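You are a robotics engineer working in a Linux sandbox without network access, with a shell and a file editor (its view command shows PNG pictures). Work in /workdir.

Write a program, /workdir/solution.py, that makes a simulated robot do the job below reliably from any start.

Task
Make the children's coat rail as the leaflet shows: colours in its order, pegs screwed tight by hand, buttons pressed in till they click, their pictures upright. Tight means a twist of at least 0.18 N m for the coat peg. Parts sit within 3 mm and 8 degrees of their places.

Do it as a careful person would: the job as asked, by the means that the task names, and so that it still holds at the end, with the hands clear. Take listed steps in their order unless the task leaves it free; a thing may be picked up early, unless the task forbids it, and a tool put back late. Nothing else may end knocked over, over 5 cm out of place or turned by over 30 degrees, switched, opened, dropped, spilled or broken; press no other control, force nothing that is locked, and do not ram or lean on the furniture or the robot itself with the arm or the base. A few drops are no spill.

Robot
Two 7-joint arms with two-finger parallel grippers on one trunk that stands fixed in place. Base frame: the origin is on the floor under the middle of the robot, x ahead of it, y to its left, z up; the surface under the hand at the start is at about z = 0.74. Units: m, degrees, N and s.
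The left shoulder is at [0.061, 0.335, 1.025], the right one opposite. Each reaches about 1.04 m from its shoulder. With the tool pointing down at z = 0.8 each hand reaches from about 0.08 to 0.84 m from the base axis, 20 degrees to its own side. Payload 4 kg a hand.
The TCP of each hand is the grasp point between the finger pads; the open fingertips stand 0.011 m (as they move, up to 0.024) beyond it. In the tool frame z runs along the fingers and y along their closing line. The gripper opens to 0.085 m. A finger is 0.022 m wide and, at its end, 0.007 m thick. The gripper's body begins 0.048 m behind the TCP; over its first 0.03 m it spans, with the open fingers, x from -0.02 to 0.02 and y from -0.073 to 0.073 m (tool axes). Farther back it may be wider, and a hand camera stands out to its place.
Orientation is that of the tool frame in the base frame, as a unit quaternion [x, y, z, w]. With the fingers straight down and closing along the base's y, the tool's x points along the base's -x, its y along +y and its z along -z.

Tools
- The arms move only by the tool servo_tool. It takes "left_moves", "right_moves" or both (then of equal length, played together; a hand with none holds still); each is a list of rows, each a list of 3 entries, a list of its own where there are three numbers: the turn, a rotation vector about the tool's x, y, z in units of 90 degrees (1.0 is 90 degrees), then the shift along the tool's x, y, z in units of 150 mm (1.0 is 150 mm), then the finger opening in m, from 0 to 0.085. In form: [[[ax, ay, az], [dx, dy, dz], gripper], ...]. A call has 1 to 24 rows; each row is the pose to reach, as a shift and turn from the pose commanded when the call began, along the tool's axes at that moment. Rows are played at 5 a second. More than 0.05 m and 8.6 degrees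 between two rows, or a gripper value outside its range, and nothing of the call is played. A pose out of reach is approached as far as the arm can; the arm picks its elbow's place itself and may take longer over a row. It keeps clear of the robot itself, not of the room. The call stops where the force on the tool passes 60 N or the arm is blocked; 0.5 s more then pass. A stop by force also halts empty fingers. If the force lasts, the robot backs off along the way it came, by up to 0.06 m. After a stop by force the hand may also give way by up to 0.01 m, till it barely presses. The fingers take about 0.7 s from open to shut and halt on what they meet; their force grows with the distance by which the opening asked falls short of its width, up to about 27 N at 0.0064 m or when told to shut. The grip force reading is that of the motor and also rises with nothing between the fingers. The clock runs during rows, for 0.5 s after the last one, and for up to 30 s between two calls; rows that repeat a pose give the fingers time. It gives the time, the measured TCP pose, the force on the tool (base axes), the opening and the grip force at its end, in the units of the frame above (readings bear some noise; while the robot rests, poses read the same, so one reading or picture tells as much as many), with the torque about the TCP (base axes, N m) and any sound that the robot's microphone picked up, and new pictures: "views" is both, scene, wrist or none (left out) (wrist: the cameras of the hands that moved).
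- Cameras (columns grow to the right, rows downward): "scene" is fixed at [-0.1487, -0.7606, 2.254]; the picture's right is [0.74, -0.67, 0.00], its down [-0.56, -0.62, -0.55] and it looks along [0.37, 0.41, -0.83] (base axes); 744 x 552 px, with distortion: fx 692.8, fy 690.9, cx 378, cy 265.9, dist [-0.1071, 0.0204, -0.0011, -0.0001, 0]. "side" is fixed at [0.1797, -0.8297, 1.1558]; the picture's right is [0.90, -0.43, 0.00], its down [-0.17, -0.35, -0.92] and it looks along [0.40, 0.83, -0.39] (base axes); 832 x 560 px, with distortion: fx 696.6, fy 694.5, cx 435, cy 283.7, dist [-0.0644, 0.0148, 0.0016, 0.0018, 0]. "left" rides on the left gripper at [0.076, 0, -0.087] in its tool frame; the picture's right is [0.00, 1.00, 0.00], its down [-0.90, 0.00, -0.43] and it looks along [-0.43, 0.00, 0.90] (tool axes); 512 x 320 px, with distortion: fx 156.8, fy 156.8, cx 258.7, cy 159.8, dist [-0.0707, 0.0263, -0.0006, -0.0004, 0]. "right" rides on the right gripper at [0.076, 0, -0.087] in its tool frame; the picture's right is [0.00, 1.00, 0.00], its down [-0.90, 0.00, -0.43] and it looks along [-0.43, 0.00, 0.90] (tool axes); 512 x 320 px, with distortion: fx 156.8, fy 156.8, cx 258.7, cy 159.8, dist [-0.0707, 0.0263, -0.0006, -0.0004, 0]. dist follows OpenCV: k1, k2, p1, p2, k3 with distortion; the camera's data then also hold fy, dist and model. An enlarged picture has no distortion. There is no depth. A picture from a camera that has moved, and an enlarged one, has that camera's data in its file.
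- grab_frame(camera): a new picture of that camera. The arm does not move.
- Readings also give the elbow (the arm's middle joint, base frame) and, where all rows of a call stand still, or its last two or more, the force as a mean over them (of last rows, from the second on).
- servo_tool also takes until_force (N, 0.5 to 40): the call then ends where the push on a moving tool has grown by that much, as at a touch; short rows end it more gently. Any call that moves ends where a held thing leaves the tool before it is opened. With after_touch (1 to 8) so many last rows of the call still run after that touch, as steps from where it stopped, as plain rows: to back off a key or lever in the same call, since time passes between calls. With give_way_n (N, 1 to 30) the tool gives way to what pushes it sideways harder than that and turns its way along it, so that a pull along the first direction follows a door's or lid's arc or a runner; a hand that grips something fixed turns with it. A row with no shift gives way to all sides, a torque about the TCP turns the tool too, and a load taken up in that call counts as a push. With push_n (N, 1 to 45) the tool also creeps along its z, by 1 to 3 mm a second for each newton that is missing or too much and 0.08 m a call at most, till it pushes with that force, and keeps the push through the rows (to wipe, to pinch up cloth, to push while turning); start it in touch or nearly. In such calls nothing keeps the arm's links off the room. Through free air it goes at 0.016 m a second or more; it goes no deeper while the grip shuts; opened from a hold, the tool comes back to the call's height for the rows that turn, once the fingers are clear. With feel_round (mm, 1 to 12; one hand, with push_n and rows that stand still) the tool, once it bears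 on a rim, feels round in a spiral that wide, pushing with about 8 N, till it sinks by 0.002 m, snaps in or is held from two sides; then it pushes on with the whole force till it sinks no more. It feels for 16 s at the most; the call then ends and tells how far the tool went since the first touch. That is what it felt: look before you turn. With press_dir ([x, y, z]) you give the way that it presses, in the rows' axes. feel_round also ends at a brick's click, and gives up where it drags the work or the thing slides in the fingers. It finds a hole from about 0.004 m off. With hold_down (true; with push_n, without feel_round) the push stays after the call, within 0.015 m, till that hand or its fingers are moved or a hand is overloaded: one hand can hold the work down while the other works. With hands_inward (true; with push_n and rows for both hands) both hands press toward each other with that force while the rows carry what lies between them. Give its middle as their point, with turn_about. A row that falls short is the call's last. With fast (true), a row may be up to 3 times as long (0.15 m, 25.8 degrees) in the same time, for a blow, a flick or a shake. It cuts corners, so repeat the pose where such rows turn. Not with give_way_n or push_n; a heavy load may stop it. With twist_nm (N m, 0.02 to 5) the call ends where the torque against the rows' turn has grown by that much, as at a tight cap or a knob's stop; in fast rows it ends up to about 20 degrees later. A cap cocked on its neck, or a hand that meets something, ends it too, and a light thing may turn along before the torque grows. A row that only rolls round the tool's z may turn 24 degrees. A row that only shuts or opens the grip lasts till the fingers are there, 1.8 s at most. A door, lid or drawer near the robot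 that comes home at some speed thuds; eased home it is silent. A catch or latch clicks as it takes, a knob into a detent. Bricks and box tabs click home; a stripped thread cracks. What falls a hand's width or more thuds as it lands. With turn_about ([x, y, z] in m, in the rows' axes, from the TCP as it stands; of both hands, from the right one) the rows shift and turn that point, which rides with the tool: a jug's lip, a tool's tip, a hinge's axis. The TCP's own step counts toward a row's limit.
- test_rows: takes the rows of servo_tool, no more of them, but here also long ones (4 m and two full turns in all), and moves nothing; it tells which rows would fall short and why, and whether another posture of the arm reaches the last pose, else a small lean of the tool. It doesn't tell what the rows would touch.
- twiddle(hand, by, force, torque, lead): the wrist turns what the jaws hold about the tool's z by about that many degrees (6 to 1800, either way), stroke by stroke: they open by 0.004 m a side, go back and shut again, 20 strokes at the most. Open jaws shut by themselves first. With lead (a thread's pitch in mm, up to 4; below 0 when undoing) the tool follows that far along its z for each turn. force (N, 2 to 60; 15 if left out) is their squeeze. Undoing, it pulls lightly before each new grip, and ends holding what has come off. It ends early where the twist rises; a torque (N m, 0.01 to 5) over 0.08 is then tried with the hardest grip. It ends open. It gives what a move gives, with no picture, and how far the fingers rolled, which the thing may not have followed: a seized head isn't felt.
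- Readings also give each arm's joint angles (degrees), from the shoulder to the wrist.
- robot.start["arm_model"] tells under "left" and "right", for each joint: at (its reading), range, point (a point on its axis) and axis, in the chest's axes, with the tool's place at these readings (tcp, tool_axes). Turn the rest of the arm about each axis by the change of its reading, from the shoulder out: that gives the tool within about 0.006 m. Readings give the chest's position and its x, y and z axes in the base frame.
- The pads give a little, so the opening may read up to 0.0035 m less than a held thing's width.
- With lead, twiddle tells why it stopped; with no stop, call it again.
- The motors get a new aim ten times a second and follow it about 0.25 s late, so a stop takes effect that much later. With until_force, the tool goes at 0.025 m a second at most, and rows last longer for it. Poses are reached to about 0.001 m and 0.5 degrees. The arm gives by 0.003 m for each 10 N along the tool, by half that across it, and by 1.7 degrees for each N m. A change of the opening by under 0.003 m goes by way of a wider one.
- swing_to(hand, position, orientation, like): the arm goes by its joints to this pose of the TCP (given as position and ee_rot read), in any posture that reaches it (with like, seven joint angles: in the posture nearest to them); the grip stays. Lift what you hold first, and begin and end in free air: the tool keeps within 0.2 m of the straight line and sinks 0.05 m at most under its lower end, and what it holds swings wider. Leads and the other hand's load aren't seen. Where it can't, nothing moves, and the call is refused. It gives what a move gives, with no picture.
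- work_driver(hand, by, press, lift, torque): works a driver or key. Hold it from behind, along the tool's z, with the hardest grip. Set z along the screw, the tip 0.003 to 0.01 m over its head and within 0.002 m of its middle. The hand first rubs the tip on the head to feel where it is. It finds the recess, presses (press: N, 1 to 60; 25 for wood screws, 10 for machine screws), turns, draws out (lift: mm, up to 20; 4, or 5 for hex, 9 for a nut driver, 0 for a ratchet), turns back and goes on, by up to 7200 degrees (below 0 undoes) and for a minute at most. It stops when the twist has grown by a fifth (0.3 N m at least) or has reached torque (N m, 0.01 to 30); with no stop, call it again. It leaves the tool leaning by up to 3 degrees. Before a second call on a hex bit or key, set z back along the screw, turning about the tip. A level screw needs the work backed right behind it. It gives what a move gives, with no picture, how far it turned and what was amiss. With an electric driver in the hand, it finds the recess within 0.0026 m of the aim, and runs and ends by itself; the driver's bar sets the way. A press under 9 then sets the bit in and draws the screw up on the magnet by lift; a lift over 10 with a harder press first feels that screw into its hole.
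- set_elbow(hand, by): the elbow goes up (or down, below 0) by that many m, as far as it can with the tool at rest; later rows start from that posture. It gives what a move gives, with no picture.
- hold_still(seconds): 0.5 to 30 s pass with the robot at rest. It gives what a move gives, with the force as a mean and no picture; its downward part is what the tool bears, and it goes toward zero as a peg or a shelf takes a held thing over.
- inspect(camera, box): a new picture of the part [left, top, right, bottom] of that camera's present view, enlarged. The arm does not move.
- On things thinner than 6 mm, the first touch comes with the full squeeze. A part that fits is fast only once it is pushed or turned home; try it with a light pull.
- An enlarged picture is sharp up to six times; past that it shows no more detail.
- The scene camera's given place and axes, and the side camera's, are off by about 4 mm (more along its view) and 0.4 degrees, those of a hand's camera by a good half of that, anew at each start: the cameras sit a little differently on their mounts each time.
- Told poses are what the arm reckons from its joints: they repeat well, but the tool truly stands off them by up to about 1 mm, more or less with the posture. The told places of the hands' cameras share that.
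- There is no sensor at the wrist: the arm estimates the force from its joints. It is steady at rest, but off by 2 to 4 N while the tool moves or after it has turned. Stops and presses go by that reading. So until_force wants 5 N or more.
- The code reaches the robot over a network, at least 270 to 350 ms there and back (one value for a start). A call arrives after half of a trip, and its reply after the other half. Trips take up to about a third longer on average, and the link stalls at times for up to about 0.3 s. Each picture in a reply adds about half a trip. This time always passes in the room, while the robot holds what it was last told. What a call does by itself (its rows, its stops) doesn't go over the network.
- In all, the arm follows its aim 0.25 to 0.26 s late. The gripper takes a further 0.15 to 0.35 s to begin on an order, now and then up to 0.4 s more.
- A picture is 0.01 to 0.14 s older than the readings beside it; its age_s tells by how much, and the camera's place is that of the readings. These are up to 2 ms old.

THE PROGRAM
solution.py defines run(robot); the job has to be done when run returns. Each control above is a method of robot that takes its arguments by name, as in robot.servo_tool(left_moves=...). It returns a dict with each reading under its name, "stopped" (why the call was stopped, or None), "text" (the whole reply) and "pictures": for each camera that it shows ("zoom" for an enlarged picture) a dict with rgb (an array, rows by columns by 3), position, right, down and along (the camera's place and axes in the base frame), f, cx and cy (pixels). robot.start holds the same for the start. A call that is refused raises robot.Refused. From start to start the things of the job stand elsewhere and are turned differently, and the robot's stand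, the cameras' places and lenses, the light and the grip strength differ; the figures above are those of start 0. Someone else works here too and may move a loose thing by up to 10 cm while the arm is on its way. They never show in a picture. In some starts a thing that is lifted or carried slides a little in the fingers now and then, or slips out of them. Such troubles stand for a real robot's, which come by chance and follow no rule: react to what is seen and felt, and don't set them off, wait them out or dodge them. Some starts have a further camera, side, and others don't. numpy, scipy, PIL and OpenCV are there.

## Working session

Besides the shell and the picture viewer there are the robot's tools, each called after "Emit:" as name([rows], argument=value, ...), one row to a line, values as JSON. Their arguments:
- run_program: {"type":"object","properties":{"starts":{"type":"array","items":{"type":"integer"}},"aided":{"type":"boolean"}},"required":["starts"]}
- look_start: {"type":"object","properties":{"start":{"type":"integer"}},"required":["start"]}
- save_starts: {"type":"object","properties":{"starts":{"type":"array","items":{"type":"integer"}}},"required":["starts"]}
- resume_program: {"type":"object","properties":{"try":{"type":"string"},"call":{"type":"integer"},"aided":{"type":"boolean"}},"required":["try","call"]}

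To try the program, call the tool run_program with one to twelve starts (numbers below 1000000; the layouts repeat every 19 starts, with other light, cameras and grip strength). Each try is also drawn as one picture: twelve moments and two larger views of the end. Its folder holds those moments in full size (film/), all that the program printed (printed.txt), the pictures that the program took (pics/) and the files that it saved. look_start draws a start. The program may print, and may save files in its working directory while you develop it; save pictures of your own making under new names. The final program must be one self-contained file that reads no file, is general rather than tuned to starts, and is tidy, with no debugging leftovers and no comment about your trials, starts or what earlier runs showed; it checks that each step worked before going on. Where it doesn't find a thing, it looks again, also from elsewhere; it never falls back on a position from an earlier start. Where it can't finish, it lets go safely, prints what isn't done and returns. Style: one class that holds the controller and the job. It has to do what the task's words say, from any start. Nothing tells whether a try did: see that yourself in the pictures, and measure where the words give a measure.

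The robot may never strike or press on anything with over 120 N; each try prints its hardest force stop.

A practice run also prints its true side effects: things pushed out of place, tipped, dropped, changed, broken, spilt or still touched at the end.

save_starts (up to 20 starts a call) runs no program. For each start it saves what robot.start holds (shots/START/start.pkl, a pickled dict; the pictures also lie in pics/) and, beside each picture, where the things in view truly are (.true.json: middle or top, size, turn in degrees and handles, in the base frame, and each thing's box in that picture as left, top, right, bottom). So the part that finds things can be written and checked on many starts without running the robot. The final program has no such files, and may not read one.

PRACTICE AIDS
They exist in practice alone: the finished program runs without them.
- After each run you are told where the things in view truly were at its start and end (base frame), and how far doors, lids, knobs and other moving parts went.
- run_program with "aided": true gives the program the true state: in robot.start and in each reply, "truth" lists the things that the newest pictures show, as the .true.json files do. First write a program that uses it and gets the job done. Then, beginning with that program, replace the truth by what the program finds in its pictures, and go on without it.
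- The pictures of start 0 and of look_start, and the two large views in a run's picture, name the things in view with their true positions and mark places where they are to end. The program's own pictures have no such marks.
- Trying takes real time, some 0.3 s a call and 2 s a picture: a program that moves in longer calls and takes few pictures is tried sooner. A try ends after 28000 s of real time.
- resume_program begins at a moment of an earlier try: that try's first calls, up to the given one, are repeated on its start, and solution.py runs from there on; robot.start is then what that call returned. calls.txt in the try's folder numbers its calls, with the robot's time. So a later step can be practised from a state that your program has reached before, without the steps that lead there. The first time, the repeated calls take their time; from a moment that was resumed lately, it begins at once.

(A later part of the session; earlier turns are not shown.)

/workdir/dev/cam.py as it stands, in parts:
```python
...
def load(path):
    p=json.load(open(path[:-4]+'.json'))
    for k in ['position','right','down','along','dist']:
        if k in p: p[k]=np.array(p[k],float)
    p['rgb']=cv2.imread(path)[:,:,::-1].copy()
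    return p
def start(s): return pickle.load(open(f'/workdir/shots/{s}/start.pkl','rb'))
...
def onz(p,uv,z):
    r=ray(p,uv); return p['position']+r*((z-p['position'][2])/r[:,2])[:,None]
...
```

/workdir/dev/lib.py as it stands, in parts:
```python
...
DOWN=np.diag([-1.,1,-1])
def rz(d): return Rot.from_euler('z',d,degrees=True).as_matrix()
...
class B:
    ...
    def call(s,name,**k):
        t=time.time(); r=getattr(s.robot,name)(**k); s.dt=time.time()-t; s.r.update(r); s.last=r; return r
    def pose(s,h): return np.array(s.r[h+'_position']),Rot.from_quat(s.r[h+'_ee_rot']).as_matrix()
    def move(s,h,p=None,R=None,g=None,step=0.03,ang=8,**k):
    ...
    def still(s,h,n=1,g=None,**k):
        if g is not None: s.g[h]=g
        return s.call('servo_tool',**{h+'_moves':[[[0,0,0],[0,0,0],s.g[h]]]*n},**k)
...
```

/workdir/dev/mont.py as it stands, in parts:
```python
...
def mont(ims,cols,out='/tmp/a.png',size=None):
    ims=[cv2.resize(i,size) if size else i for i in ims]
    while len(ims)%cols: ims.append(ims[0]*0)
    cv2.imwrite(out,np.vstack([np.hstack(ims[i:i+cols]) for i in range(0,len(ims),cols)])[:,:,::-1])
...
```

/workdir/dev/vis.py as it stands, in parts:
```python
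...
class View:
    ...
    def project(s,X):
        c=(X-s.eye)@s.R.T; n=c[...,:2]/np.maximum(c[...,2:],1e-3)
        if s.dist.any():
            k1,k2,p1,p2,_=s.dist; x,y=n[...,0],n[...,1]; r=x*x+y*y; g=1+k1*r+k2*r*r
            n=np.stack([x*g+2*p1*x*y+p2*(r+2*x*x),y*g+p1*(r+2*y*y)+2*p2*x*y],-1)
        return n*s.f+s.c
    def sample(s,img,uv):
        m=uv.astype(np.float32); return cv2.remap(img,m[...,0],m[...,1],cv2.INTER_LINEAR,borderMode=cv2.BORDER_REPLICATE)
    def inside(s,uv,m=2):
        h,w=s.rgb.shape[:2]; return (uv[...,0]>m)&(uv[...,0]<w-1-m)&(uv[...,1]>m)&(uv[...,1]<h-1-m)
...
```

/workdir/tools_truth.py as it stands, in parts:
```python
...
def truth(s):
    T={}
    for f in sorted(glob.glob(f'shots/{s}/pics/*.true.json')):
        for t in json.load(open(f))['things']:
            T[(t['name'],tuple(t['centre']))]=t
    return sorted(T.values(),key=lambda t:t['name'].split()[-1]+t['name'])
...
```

View /tmp/b.png

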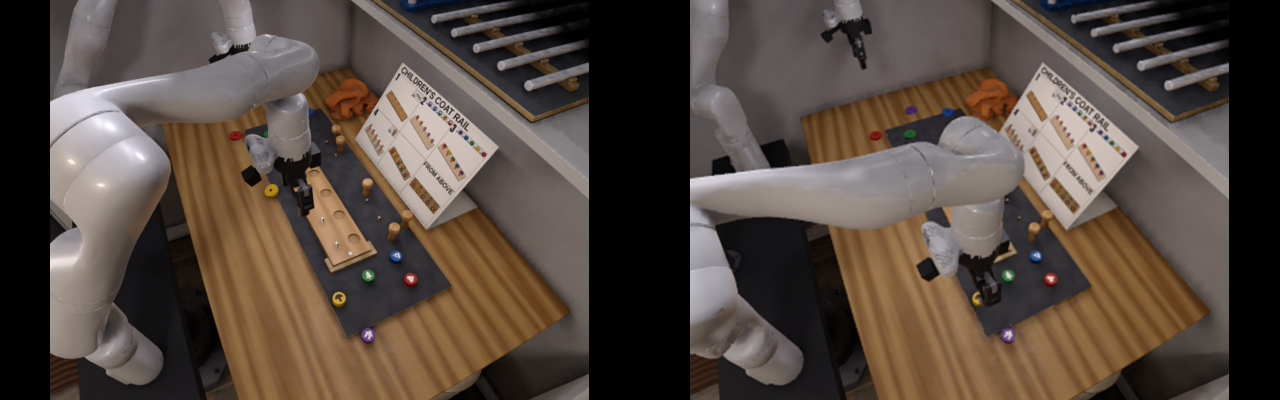

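View /tmp/a.png

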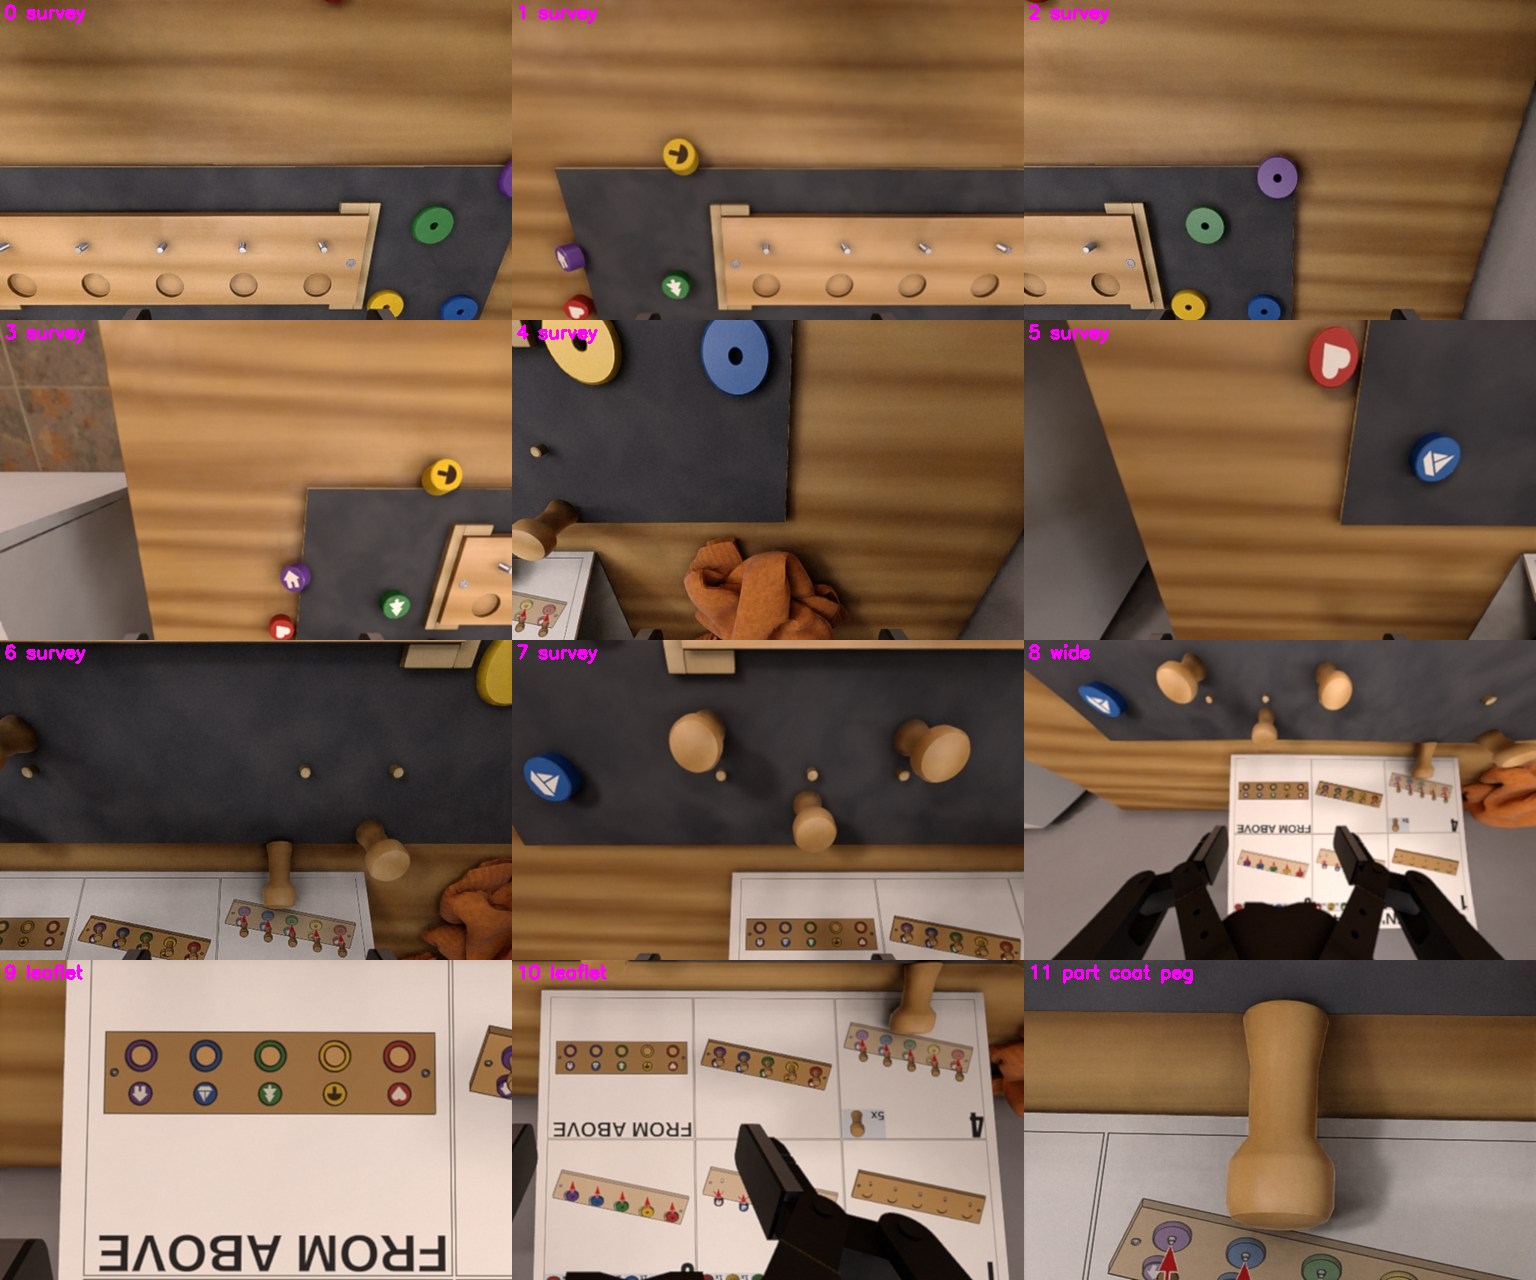

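```bash
cd /workdir; python3 - <<'E'
import sys; sys.path.insert(0,'dev')
from cam import *
for s in range(19):
    d=start(s); print(s,d['left_elbow'],d['right_elbow'],d['left_joint angles'],d['right_joint angles'])
P=pickle.load(open('runs/006_start16/pics.pkl','rb'))
print('left table edge',onz(P[2],[[505,100],[440,310]],0.74).round(3),'right',onz(P[3],[[100,10],[150,310]],0.74).round(3))
print('mat',onz(P[2],[[272,166]],0.75).round(3),onz(P[1],[[45,168]],0.75).round(3),onz(P[4],[[274,201]],0.75).round(3))
print('leaflet',onz(P[7],[[221,233]],0.745).round(3),onz(P[6],[[364,233]],0.745).round(3),'dowels',onz(P[7],[[209,135],[300,134],[392,135]],0.76).round(3),onz(P[6],[[305,132],[397,132]],0.76).round(3),onz(P[4],[[24,131]],0.76).round(3))
print('cloth',onz(P[4],[[210,219],[172,255],[335,295]],0.76).round(3))
E
cat > solution.py <<'E'
import sys; sys.path.insert(0,'/workdir/dev')
from lib import *
A=np.array
def orient(yaw,lean=0,az=0):
    return Rot.from_rotvec(np.radians(lean)*A([np.sin(np.radians(az)),-np.cos(np.radians(az)),0])).as_matrix()@rz(yaw)@DOWN
def run(robot):
    b=B(robot); log=[]
    h='right'
    def rec(tag): log.append((tag,b.r['time'],b.r[h+'_position'],b.r[h+'_ee_rot'],b.r[h+'_joint angles'],b.r[h+'_elbow'],[l for l in b.last['text'].split('\n') if not l.startswith(('left_','right_','chest','time'))]))
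    b.move('left',[0.35,0.30,1.0],DOWN)
    seq=[([0.5,-0.2,0.9],0,0),([0.5,-0.42,0.9],0,0),([0.72,-0.42,0.9],0,0),([0.72,-0.14,0.88],0,0),([0.55,0.05,0.88],0,0),([0.55,-0.2,0.88],0,0),([0.55,-0.2,0.88],-120,0),([0.55,-0.2,0.88],-240,0),([0.55,-0.2,0.88],-100,0),([0.55,-0.2,0.88],60,0),([0.55,-0.2,0.88],0,0),'up',([0.5,-0.45,0.88],0,0),([0.72,-0.45,0.88],0,0),([0.4,-0.45,0.88],0,0),'up',([0.4,-0.45,0.88],-90,0),([0.65,-0.45,0.88],-90,0),([0.65,-0.1,0.88],-90,0),([0.4,-0.1,0.88],0,0),([0.4,-0.3,0.88],0,40),([0.4,-0.3,0.88],0,-30),([0.4,-0.3,0.88],0,0),'still','still']
    for e in seq:
        if e=='up': b.call('set_elbow',hand=h,by=0.2)
        elif e=='still': b.still(h,10)
        else: b.move(h,e[0],orient(e[1],e[2]),step=0.04,ang=8 if np.linalg.norm(b.pose(h)[0]-e[0])>0.01 or e[2] or abs(b.pose(h)[1][2,2])<0.99 else 20)
        rec(e)
    for yaw,ang,fast in((-160,23.5,False),(0,23.5,False),(-160,25,True),(0,25,True)):
        b.move(h,None,orient(yaw),ang=ang,fast=fast); rec(('roll',yaw,fast))
    b.call('swing_to',hand=h,position=[0.6,-0.1,0.9],orientation=Rot.from_matrix(orient(-180)).as_quat().tolist()); rec('swing')
    pickle.dump((robot.start['arm_model'],robot.start[h+'_joint angles'],log),open('log.pkl','wb'))
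    open('log.txt','w').write('\n'.join(str((l[0],l[1],l[4],l[5],[x[-30:] for x in l[6]])) for l in log))
E
```

```text
0 [0.223, 0.3119, 1.412] [0.2059, -0.5022, 1.3809] [8.6, 23.5, -32.6, 82.6, 12.7, 77.6, 138.2] [-46.9, 33.2, -85.6, 87.2, 33.1, 89.9, 142.1]
1 [0.2941, 0.4171, 1.3638] [0.2621, -0.417, 1.384] [-18.4, 37.0, -55.2, 80.5, 30.4, 78.1, 142.5] [-21.3, 32.2, -57.5, 86.7, 27.6, 76.3, 141.2]
2 [0.2731, 0.3262, 1.3881] [0.1668, -0.3929, 1.4271] [2.8, 30.8, -33.6, 72.5, 16.7, 81.3, 144.9] [-26.4, 17.9, -63.1, 86.3, 16.0, 85.5, 143.0]
3 [0.1539, 0.3342, 1.435] [0.2718, -0.373, 1.386] [1.5, 13.3, -26.5, 88.1, 6.0, 80.0, 151.5] [-9.4, 31.5, -47.4, 78.6, 23.0, 79.8, 142.4]
4 [0.275, 0.3188, 1.3861] [0.228, -0.4729, 1.383] [4.5, 31.3, -29.9, 76.1, 15.4, 76.6, 145.7] [-37.9, 32.5, -75.4, 87.7, 31.5, 84.1, 141.5]
5 [0.2698, 0.537, 1.325] [0.2809, -0.3171, 1.3831] [133.4, -45.3, 79.5, 91.1, 44.8, 96.5, 128.3] [5.1, 32.1, -30.6, 75.3, 16.1, 76.7, 144.5]
6 [0.2931, 0.4539, 1.353] [0.2261, -0.4189, 1.401] [-25.9, 39.6, -71.7, 87.1, 37.8, 80.7, 131.9] [-25.6, 27.2, -57.3, 84.8, 23.0, 80.4, 147.5]
7 [0.1978, 0.414, 1.413] [0.2659, -0.389, 1.3871] [-28.4, 23.3, -57.1, 79.4, 19.5, 87.7, 152.6] [-14.0, 31.3, -50.0, 83.3, 24.2, 76.6, 142.5]
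8 [0.1941, 0.3041, 1.4229] [0.197, -0.483, 1.3919] [13.4, 19.2, -22.4, 78.7, 7.2, 83.4, 144.5] [-45.3, 30.0, -81.8, 83.8, 29.7, 91.3, 145.6]
9 [0.2791, 0.379, 1.3811] [0.238, -0.44, 1.39] [-10.5, 32.9, -49.1, 81.0, 24.9, 77.3, 140.6] [-29.2, 30.5, -68.4, 79.8, 28.2, 87.9, 143.1]
10 [0.29, 0.321, 1.3769] [0.2509, -0.4809, 1.3681] [3.9, 33.7, -35.0, 73.8, 19.0, 78.2, 141.8] [-35.9, 36.2, -78.7, 86.9, 35.5, 85.8, 136.8]
11 [0.188, 0.361, 1.425] [0.259, -0.3781, 1.3931] [-10.5, 18.8, -48.8, 83.1, 14.1, 84.4, 141.9] [-11.4, 29.7, -46.7, 79.9, 21.5, 79.4, 144.7]
12 [0.259, 0.37, 1.3931] [0.2641, -0.366, 1.3911] [-9.4, 29.4, -44.7, 78.2, 20.5, 80.5, 145.1] [-8.0, 30.1, -45.5, 75.0, 21.1, 83.3, 144.1]
13 [0.1488, 0.3519, 1.4349] [0.1901, -0.351, 1.424] [-9.3, 13.1, -38.7, 86.2, 8.2, 83.5, 150.4] [-5.9, 18.8, -42.8, 86.0, 12.8, 80.2, 142.5]
14 [0.2999, 0.31, 1.3699] [0.265, -0.2318, 1.379] [6.4, 35.4, -34.0, 72.8, 19.4, 77.5, 140.4] [27.5, 31.9, 52.2, 79.9, -25.1, 80.2, -155.5]
15 [0.2781, 0.3469, 1.384] [0.244, -0.4712, 1.3759] [-2.6, 31.9, -39.6, 77.0, 20.1, 78.1, 143.0] [-34.9, 34.2, -77.5, 83.4, 33.3, 88.5, 139.0]
16 [0.2029, 0.3511, 1.42] [0.163, -0.397, 1.427] [-5.8, 20.5, -24.8, 86.3, 8.7, 75.1, 160.1] [-28.9, 17.8, -64.3, 89.7, 16.1, 82.6, 143.6]
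17 [0.193, 0.3368, 1.4241] [0.2111, -0.47, 1.3921] [-0.1, 18.9, -35.8, 87.3, 11.2, 77.4, 143.3] [-40.0, 30.0, -77.4, 82.2, 29.2, 90.5, 144.7]
18 [0.2091, 0.3338, 1.418] [0.2691, -0.3919, 1.3851] [1.2, 21.2, -37.8, 85.5, 13.1, 77.8, 140.2] [-14.4, 31.8, -49.5, 85.7, 24.6, 73.8, 142.3]
left table edge [[0.396 0.666 0.74 ]
 [0.646 0.667 0.74 ]] right [[ 0.326 -0.558  0.74 ]
 [ 0.645 -0.564  0.74 ]]
mat [[0.457 0.436 0.75 ]] [[ 0.459 -0.361  0.75 ]] [[0.756 0.435 0.75 ]]
leaflet [[ 0.794 -0.175  0.745]] [[0.792 0.245 0.745]] dowels [[ 0.694 -0.175  0.76 ]
 [ 0.694 -0.106  0.76 ]
 [ 0.695 -0.036  0.76 ]] [[0.692 0.174 0.76 ]
 [0.692 0.243 0.76 ]] [[0.692 0.245 0.76 ]]
cloth [[0.768 0.377 0.76 ]
 [0.81  0.335 0.76 ]
 [0.867 0.507 0.76 ]]
```

Emit:
run_program(starts=[6])

```text
start 6: the program ran to its end; ended at 88 s after 31 calls; force stops 0; side effects: none; picture: runs/007_start6/film.png
truly, at the start (base frame, m): red collar middle [0.742, 0.362, 0.754], turned -99.0 degrees; yellow collar middle [0.454, 0.468, 0.753], turned -168.0 degrees; green collar middle [0.616, 0.41, 0.754], turned 8.0 degrees; blue collar middle [0.683, 0.102, 0.754], turned -28.0 degrees; purple collar middle [0.611, 0.551, 0.744], turned 126.0 degrees; coat peg middle [0.743, 0.256, 0.779], turned -143.0 degrees; red heart button middle [0.655, -0.357, 0.749], turned -160.0 degrees; coat peg middle [0.75, 0.11, 0.779], turned 22.0 degrees; yellow mushroom button middle [0.517, -0.178, 0.759], turned -80.0 degrees; coat peg middle [0.751, -0.041, 0.779], turned -141.0 degrees; green tree button middle [0.597, -0.218, 0.759], turned 83.0 degrees; coat peg middle [0.677, -0.089, 0.779], turned 19.0 degrees; blue boat button middle [0.718, -0.266, 0.759], turned 104.0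 degrees; coat peg middle [0.738, -0.152, 0.779], turned -40.0 degrees; purple house button middle [0.498, -0.335, 0.749], turned -145.0 degrees; peg board middle [0.563, 0.085, 0.765], turned -90.0 degrees
truly, at the end (base frame, m): red collar middle [0.742, 0.362, 0.754], turned -99.0 degrees; yellow collar middle [0.454, 0.468, 0.753], turned -168.0 degrees; green collar middle [0.616, 0.41, 0.754], turned 8.0 degrees; blue collar middle [0.683, 0.102, 0.754], turned -28.0 degrees; purple collar middle [0.611, 0.551, 0.744], turned 126.0 degrees; coat peg middle [0.743, 0.256, 0.779], turned -143.0 degrees; red heart button middle [0.655, -0.357, 0.749], turned -160.0 degrees; coat peg middle [0.75, 0.11, 0.779], turned 22.0 degrees; yellow mushroom button middle [0.517, -0.178, 0.759], turned -80.0 degrees; coat peg middle [0.751, -0.041, 0.779], turned -141.0 degrees; green tree button middle [0.597, -0.218, 0.759], turned 83.0 degrees; coat peg middle [0.677, -0.089, 0.779], turned 19.0 degrees; blue boat button middle [0.718, -0.266, 0.759], turned 104.0 degrees; coat peg middle [0.738, -0.152, 0.779], turned -40.0 degrees; purple house button middle [0.498, -0.335, 0.749], turned -145.0 degrees; peg board middle [0.563, 0.085, 0.765], turned -90.0 degrees
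```

```bash
cd /workdir; cat runs/007_start6/log.txt
```

```text
(([0.5, -0.2, 0.9], 0, 0), 3.8, [-14.4, 38.5, -49.6, 95.6, 32.7, 61.4, 134.8], [0.308, -0.4021, 1.3572], ["he tool's z of: [360.0, -70.0]"])
(([0.5, -0.42, 0.9], 0, 0), 5.9, [-44.4, 38.3, -51.9, 97.4, 33.6, 61.1, 161.7], [0.2379, -0.5149, 1.3578], ["he tool's z of: [360.0, -40.0]"])
(([0.72, -0.42, 0.9], 0, 0), 8.1, [-19.4, 62.6, -43.7, 39.7, 38.2, 86.8, 173.2], [0.4082, -0.46, 1.2221], [" the tool's z of: [360.0, 0.0]"])
(([0.72, -0.14, 0.88], 0, 0), 10.6, [7.8, 67.3, -39.8, 29.6, 36.2, 89.5, 153.3], [0.4442, -0.2841, 1.191], ["he tool's z of: [340.0, -20.0]"])
(([0.55, 0.05, 0.88], 0, 0), 12.9, [21.0, 56.7, -42.5, 58.2, 35.5, 76.5, 122.7], [0.3879, -0.2108, 1.2601], ["he tool's z of: [340.0, -60.0]"])
(([0.55, -0.2, 0.88], 0, 0), 15.9, [-11.8, 45.3, -47.5, 86.9, 35.7, 63.7, 136.9], [0.3479, -0.398, 1.3238], ["he tool's z of: [360.0, -60.0]"])
(([0.55, -0.2, 0.88], -120, 0), 18.5, [43.7, 42.8, 49.6, 89.7, -35.0, 63.9, 74.0], [0.2751, -0.1361, 1.3301], ["e tool's z of: [270.0, -180.0]"])
(([0.55, -0.2, 0.88], -240, 0), 21.4, [53.9, 58.1, 80.0, 90.0, -57.8, 81.4, -28.9], [0.281, -0.0452, 1.242], ["e tool's z of: [150.0, -300.0]"])
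(([0.55, -0.2, 0.88], -100, 0), 24.1, [2.8, 37.8, -19.5, 87.5, 14.1, 57.1, 53.9], [0.316, -0.3229, 1.358], ["e tool's z of: [290.0, -160.0]"])
(([0.55, -0.2, 0.88], 60, 0), 28.0, [-21.5, 71.6, -92.8, 86.2, 71.5, 94.1, 174.1], [0.4249, -0.4871, 1.1642], [" the tool's z of: [360.0, 0.0]"])
(([0.55, -0.2, 0.88], 0, 0), 29.7, [-16.0, 49.2, -57.1, 87.0, 43.2, 67.6, 130.7], [0.3609, -0.4249, 1.3042], ["he tool's z of: [360.0, -60.0]"])
('up', 32.0, [1.2, 38.1, -22.1, 87.7, 15.8, 57.1, 152.3], [0.318, -0.3299, 1.3568], ['d as far as the arm can: row 1'])
(([0.5, -0.45, 0.88], 0, 0), 34.3, [-42.7, 37.5, -42.6, 98.0, 29.6, 56.2, 169.2], [0.2411, -0.506, 1.3609], ["he tool's z of: [360.0, -40.0]"])
(([0.72, -0.45, 0.88], 0, 0), 36.5, [-21.9, 64.9, -44.7, 38.8, 39.7, 86.1, 175.7], [0.4089, -0.4779, 1.2069], [" the tool's z of: [360.0, 0.0]"])
(([0.4, -0.45, 0.88], 0, 0), 39.4, [-60.1, 32.6, -57.8, 115.7, 36.0, 51.3, 162.6], [0.1631, -0.527, 1.3822], ["he tool's z of: [360.0, -50.0]"])
('up', 41.0, [-53.3, 27.7, -46.1, 115.8, 27.3, 47.4, 171.6], [0.1691, -0.488, 1.399], ['d as far as the arm can: row 1'])
(([0.4, -0.45, 0.88], -90, 0), 43.0, [-10.2, 20.4, 12.5, 116.9, -6.8, 43.5, 116.4], [0.204, -0.3619, 1.4192], ["e tool's z of: [360.0, -140.0]"])
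(([0.65, -0.45, 0.88], -90, 0), 45.3, [-6.3, 47.9, 10.9, 64.6, -8.5, 68.5, 107.0], [0.37, -0.37, 1.306], ["e tool's z of: [310.0, -100.0]"])
(([0.65, -0.1, 0.88], -90, 0), 48.0, [26.4, 52.2, 11.7, 55.8, -9.1, 72.7, 73.6], [0.361, -0.187, 1.282], ["e tool's z of: [270.0, -120.0]"])
(([0.4, -0.1, 0.88], 0, 0), 51.4, [23.5, 26.1, -13.9, 107.6, 8.1, 47.3, 138.8], [0.2311, -0.2622, 1.4027], ["he tool's z of: [360.0, -90.0]"])
(([0.4, -0.3, 0.88], 0, 40), 54.3, [64.3, 13.5, 48.1, 145.0, 53.1, -1.3, 107.2], [0.1111, -0.241, 1.4331], ['rt by 0.025 m and 5.0 degrees)', "e tool's z of: [360.0, -100.0]"])
(([0.4, -0.3, 0.88], 0, -30), 58.5, [-9.4, 40.4, -20.5, 92.6, 8.2, 79.1, 166.2], [0.326, -0.38, 1.347], ["he tool's z of: [360.0, -60.0]"])
(([0.4, -0.3, 0.88], 0, 0), 61.1, [-13.3, 20.0, -22.9, 119.5, 11.4, 42.2, 163.2], [0.1959, -0.368, 1.421], ["he tool's z of: [360.0, -80.0]"])
('still', 64.0, [-13.3, 20.0, -22.9, 119.5, 11.4, 42.2, 163.2], [0.1959, -0.368, 1.421], ["he tool's z of: [360.0, -80.0]"])
('still', 66.9, [-13.3, 20.0, -22.9, 119.5, 11.4, 42.2, 163.2], [0.1959, -0.368, 1.421], ["he tool's z of: [360.0, -80.0]"])
(('roll', -160, False), 70.2, [56.3, 34.3, 74.9, 121.6, -41.2, 56.2, 61.4], [0.203, -0.1341, 1.369], ["e tool's z of: [270.0, -240.0]"])
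(('roll', 0, False), 73.1, [-29.9, 25.6, -46.3, 118.4, 25.7, 46.4, 148.8], [0.21, -0.4251, 1.4059], ["he tool's z of: [360.0, -80.0]"])
(('roll', -160, True), 76.6, [56.4, 34.4, 74.6, 121.4, -40.7, 56.0, 60.6], [0.203, -0.133, 1.368], ["e tool's z of: [270.0, -240.0]"])
(('roll', 0, True), 79.5, [-30.7, 25.2, -46.4, 119.2, 25.3, 45.2, 149.5], [0.207, -0.4261, 1.407], ["he tool's z of: [360.0, -80.0]"])
('swing', 88.3, [39.2, 47.0, 34.0, 68.1, -25.5, 72.1, -6.2], [0.3039, -0.139, 1.309], [])
```

```bash
cd /workdir/dev; cat > kin.py <<'E'
import numpy as np, pickle
from scipy.spatial.transform import Rotation as Rot
class Arm:
    def __init__(s,m,chest=(0,0,1.025)):
        s.at=np.radians(m['at']); s.P=np.array(m['point'])+chest; s.A=np.array(m['axis']); s.A/=np.linalg.norm(s.A,axis=1)[:,None]
        s.tcp=np.array(m['tcp'])+chest; s.R=np.array(m['tool_axes']).T; s.lim=np.radians(m['range'])
    def fk(s,q):
        R=np.eye(3); t=np.zeros(3); P=[];A=[]; Ms=Rot.from_rotvec(s.A*(q-s.at)[:,None]).as_matrix()
        for p,a,M in zip(s.P,s.A,Ms):
            P.append(R@p+t);A.append(R@a); t=t+R@(p-M@p); R=R@M
        x=R@s.tcp+t; P=np.array(P);A=np.array(A)
        return x,R@s.R,np.vstack([np.cross(A,x-P).T,A.T]),P
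E
cat > fitik.py <<'E'
from kin import *
np.set_printoptions(suppress=True,precision=1,linewidth=160)
am,q0,log=pickle.load(open('../runs/007_start6/log.pkl','rb'))
arm=Arm(am['right'])
def sim(q,x1,R1,k=0,pw=1,w=0):
    x0,R0,_,_=arm.fk(q); rv=Rot.from_matrix(R1@R0.T).as_rotvec(); n=30
    for i in range(1,n+1):
        xt=x0+(x1-x0)*i/n; Rt=Rot.from_rotvec(rv*i/n).as_matrix()@R0
        x,R,J,P=arm.fk(q); e=np.r_[xt-x,Rot.from_matrix(Rt@R.T).as_rotvec()]
        u=(q-arm.lim.mean(1))/(np.diff(arm.lim)[:,0]/2)
        Wi=np.diag(1/(1+w*u**8))
        Jp=Wi@J.T@np.linalg.inv(J@Wi@J.T+1e-6*np.eye(6)); dq=Jp@e
        q=q+dq-(np.eye(7)-Jp@J)@(k*np.sign(u)*abs(u)**pw)/n
        q=np.clip(q,*arm.lim.T)
    return q
if __name__=='__main__':
  prev=np.radians(q0)
  for l in log:
    q=np.radians(l[4]); x,R,J,P=arm.fk(q)
    if l[0] not in('up','still','swing'):
        nv=np.linalg.svd(J)[2][-1]; nv*=np.sign(nv[2])
        s=sim(prev,x,R); print(str(l[0]).ljust(32),np.degrees(q),'d',round(np.degrees((q-s)@nv),1),'null',nv, 'q.n',round(np.degrees(q@nv)), ((P[3]-arm.fk(s)[3][3])*100))
    prev=q
E
python3 fitik.py
```

```text
([0.5, -0.2, 0.9], 0, 0)         [-14.4  38.5 -49.6  95.6  32.7  61.4 134.8] d 0.1 null [ 0.3 -0.3  0.6  0.  -0.5 -0.2  0.4] q.n -19 [-0.  0.  0.]
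([0.5, -0.42, 0.9], 0, 0)        [-44.4  38.3 -51.9  97.4  33.6  61.1 161.7] d 0.0 null [ 0.3 -0.3  0.6  0.  -0.5 -0.2  0.4] q.n -19 [0. 0. 0.]
([0.72, -0.42, 0.9], 0, 0)       [-19.4  62.6 -43.7  39.7  38.2  86.8 173.2] d 0.7 null [ 0.1 -0.1  0.7  0.  -0.6 -0.2  0.2] q.n -44 [0.  0.1 0. ]
([0.72, -0.14, 0.88], 0, 0)      [  7.8  67.3 -39.8  29.6  36.2  89.5 153.3] d 2.6 null [ 0.1 -0.1  0.7  0.  -0.7 -0.1  0.2] q.n -43 [-0.1  0.2  0.2]
([0.55, 0.05, 0.88], 0, 0)       [ 21.   56.7 -42.5  58.2  35.5  76.5 122.7] d -2.3 null [ 0.2 -0.2  0.7  0.  -0.6 -0.2  0.3] q.n -34 [ 0.3 -0.2 -0.3]
([0.55, -0.2, 0.88], 0, 0)       [-11.8  45.3 -47.5  86.9  35.7  63.7 136.9] d -1.2 null [ 0.3 -0.2  0.6  0.  -0.5 -0.2  0.4] q.n -25 [ 0.1 -0.2 -0.1]
([0.55, -0.2, 0.88], -120, 0)    [ 43.7  42.8  49.6  89.7 -35.   63.9  74. ] d 95.7 null [ 0.3  0.2  0.6  0.  -0.5  0.2  0.4] q.n 117 [-3.8 18.  -3.1]
([0.55, -0.2, 0.88], -240, 0)    [ 53.9  58.1  80.   90.  -57.8  81.4 -28.9] d 7.5 null [ 0.1  0.4  0.6  0.  -0.4  0.5  0.3] q.n 131 [ 0.3  1.2 -1.8]
([0.55, -0.2, 0.88], -100, 0)    [  2.8  37.8 -19.5  87.5  14.1  57.1  53.9] d -102.5 null [ 0.4 -0.1  0.7  0.  -0.5 -0.1  0.4] q.n -4 [  4.  -19.2   3.2]
([0.55, -0.2, 0.88], 60, 0)      [-21.5  71.6 -92.8  86.2  71.5  94.1 174.1] d -47.4 null [-0.  -0.4  0.6 -0.  -0.4 -0.5  0.2] q.n -128 [  5.5  -4.8 -12.4]
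([0.55, -0.2, 0.88], 0, 0)       [-16.   49.2 -57.1  87.   43.2  67.6 130.7] d 46.7 null [ 0.2 -0.3  0.6  0.  -0.5 -0.3  0.4] q.n -48 [-5.1  5.8 10.5]
([0.5, -0.45, 0.88], 0, 0)       [-42.7  37.5 -42.6  98.   29.6  56.2 169.2] d -22.8 null [ 0.3 -0.2  0.6  0.  -0.5 -0.2  0.4] q.n -3 [-0.6 -4.6 -1.7]
([0.72, -0.45, 0.88], 0, 0)      [-21.9  64.9 -44.7  38.8  39.7  86.1 175.7] d -9.6 null [ 0.1 -0.1  0.7  0.  -0.6 -0.2  0.2] q.n -47 [ 0.  -1.1 -0.9]
([0.4, -0.45, 0.88], 0, 0)       [-60.1  32.6 -57.8 115.7  36.   51.3 162.6] d -3.4 null [ 0.3 -0.3  0.6  0.  -0.4 -0.3  0.5] q.n -15 [-0.1 -0.7 -0.4]
([0.4, -0.45, 0.88], -90, 0)     [-10.2  20.4  12.5 116.9  -6.8  43.5 116.4] d 50.6 null [ 0.5  0.   0.7  0.  -0.3  0.   0.4] q.n 52 [2.2 6.7 0.4]
([0.65, -0.45, 0.88], -90, 0)    [ -6.3  47.9  10.9  64.6  -8.5  68.5 107. ] d -1.2 null [ 0.3  0.   0.7  0.  -0.5  0.   0.3] q.n 53 [-0.  -0.2  0. ]
([0.65, -0.1, 0.88], -90, 0)     [26.4 52.2 11.7 55.8 -9.1 72.7 73.6] d 0.2 null [ 0.3  0.   0.7  0.  -0.6  0.   0.3] q.n 50 [ 0.  0. -0.]
([0.4, -0.1, 0.88], 0, 0)        [ 23.5  26.1 -13.9 107.6   8.1  47.3 138.8] d -1.5 null [ 0.5 -0.1  0.7  0.  -0.4 -0.   0.4] q.n 52 [ 0.1 -0.2 -0. ]
([0.4, -0.3, 0.88], 0, 40)       [ 64.3  13.5  48.1 145.   53.1  -1.3 107.2] d -23.6 null [ 0.1  0.   0.1  0.   0.7 -0.  -0.7] q.n -30 [ 0.3  0.2 -0.1]
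([0.4, -0.3, 0.88], 0, -30)      [ -9.4  40.4 -20.5  92.6   8.2  79.1 166.2] d -6.0 null [ 0.4 -0.1  0.7  0.  -0.4 -0.1  0.4] q.n 38 [ 0.2 -1.3 -0.3]
([0.4, -0.3, 0.88], 0, 0)        [-13.3  20.  -22.9 119.5  11.4  42.2 163.2] d -1.0 null [ 0.5 -0.1  0.7  0.  -0.4 -0.   0.4] q.n 34 [ 0.  -0.1 -0. ]
('roll', -160, False)            [ 56.3  34.3  74.9 121.6 -41.2  56.2  61.4] d 83.4 null [ 0.2  0.4  0.6  0.  -0.4  0.4  0.5] q.n 132 [ 1.3 16.2 -5.5]
('roll', 0, False)               [-29.9  25.6 -46.3 118.4  25.7  46.4 148.8] d -96.9 null [ 0.4 -0.2  0.6  0.  -0.4 -0.1  0.4] q.n 3 [  2.1 -14.9  -1.5]
('roll', -160, True)             [ 56.4  34.4  74.6 121.4 -40.7  56.   60.6] d 106.9 null [ 0.2  0.4  0.6  0.  -0.4  0.4  0.5] q.n 132 [ 0.9 19.9 -5.5]
('roll', 0, True)                [-30.7  25.2 -46.4 119.2  25.3  45.2 149.5] d -95.8 null [ 0.4 -0.2  0.6  0.  -0.4 -0.1  0.4] q.n 5 [  2.  -14.6  -1.5]
```

```bash
cd /workdir
cd dev; python3 - <<'E'
from vis import *; import pickle; from mont import mont
ims=[]
for s in (16,2,10,1):
    P=pickle.load(open(f'../runs/006_start{s}/pics.pkl','rb')); T=pickle.load(open(f'../runs/006_start{s}/truth.pkl','rb'))
    bd=np.array([t for t in T if t['name']=='peg board'][0]['centre'])
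    pts={t['name'].split()[0]+t['name'][-3:]:(np.array(t['centre'])+[0,0,t['size'][2]/2],0.013) for t in T if t['name'][-3:] in('lar','ton') and t['tilt']<3}
    pts.update(mat=(bd+[-0.085,0,-0.015],0.01),mat2=(bd+[0.1,0.05,-0.015],0.01),board=(bd+[0,0.044,0],0.01),table=(bd+[-0.15,0.0,-0.025],0.02),cloth=(bd+[0.25,0.37,0.0],0.01))
    out={}
    for p in P:
        if not p['tag'].startswith(('survey','part')): continue
        v=View(p)
        for k,(c,r) in pts.items():
            th=np.arange(24)*np.pi/12; uv=v.project(c+r*np.c_[np.cos(th),np.sin(th),0*th])
            if v.inside(uv).all():
                col=np.median(v.sample(v.rgb,uv[None])[0],0)
                h=cv2.cvtColor(np.float32(col/255)[None,None],cv2.COLOR_RGB2HSV)[0,0]
                out.setdefault(k.replace('lar','').replace('ton','').replace('2',''),[]).append([(h[0]+40)%360-40,h[1]*100,h[2]*100])
    print(s,' | '.join(f"{k} h{np.percentile(np.array(a)[:,0],[10,90]).round().astype(int)} s{np.percentile(np.array(a)[:,1],[10,90]).round().astype(int)}" for k,a in out.items()))
    ims+=[cv2.resize(p['rgb'],(320,200)) for p in P if p['tag'].startswith('part') and (p['truth']['tilt']>3 or 'yellow' in p['tag'] or p['truth']['centre'][2]==0.769)]
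mont(ims,6)
E
```

```text
16 yellow h[43 45] s[73 82] | green h[118 125] s[33 47] | mat h[ 56 308] s[6 8] | board h[29 30] s[47 50] | table h[29 29] s[53 57] | purple h[274 275] s[35 48] | blue h[217 219] s[52 66] | cloth h[25 25] s[76 76] | red h[3 4] s[64 75]
2 yellow h[44 46] s[71 85] | green h[124 125] s[37 47] | mat h[244 295] s[4 6] | board h[31 31] s[46 49] | table h[31 32] s[53 54] | purple h[273 277] s[45 57] | red h[3 4] s[79 79] | cloth h[25 25] s[78 78] | blue h[215 217] s[64 67]
10 blue h[217 221] s[51 70] | mat h[241 258] s[ 9 11] | board h[30 31] s[42 44] | table h[29 30] s[47 48] | yellow h[44 45] s[64 77] | green h[127 129] s[43 52] | purple h[272 274] s[45 50] | red h[1 3] s[63 72] | cloth h[22 24] s[73 79]
1 red h[0 3] s[47 78] | green h[127 130] s[38 52] | purple h[270 272] s[48 60] | mat h[252 269] s[ 7 12] | board h[31 31] s[46 48] | table h[29 30] s[45 49] | yellow h[45 47] s[71 80] | blue h[216 218] s[71 78] | cloth h[22 22] s[80 80]
```

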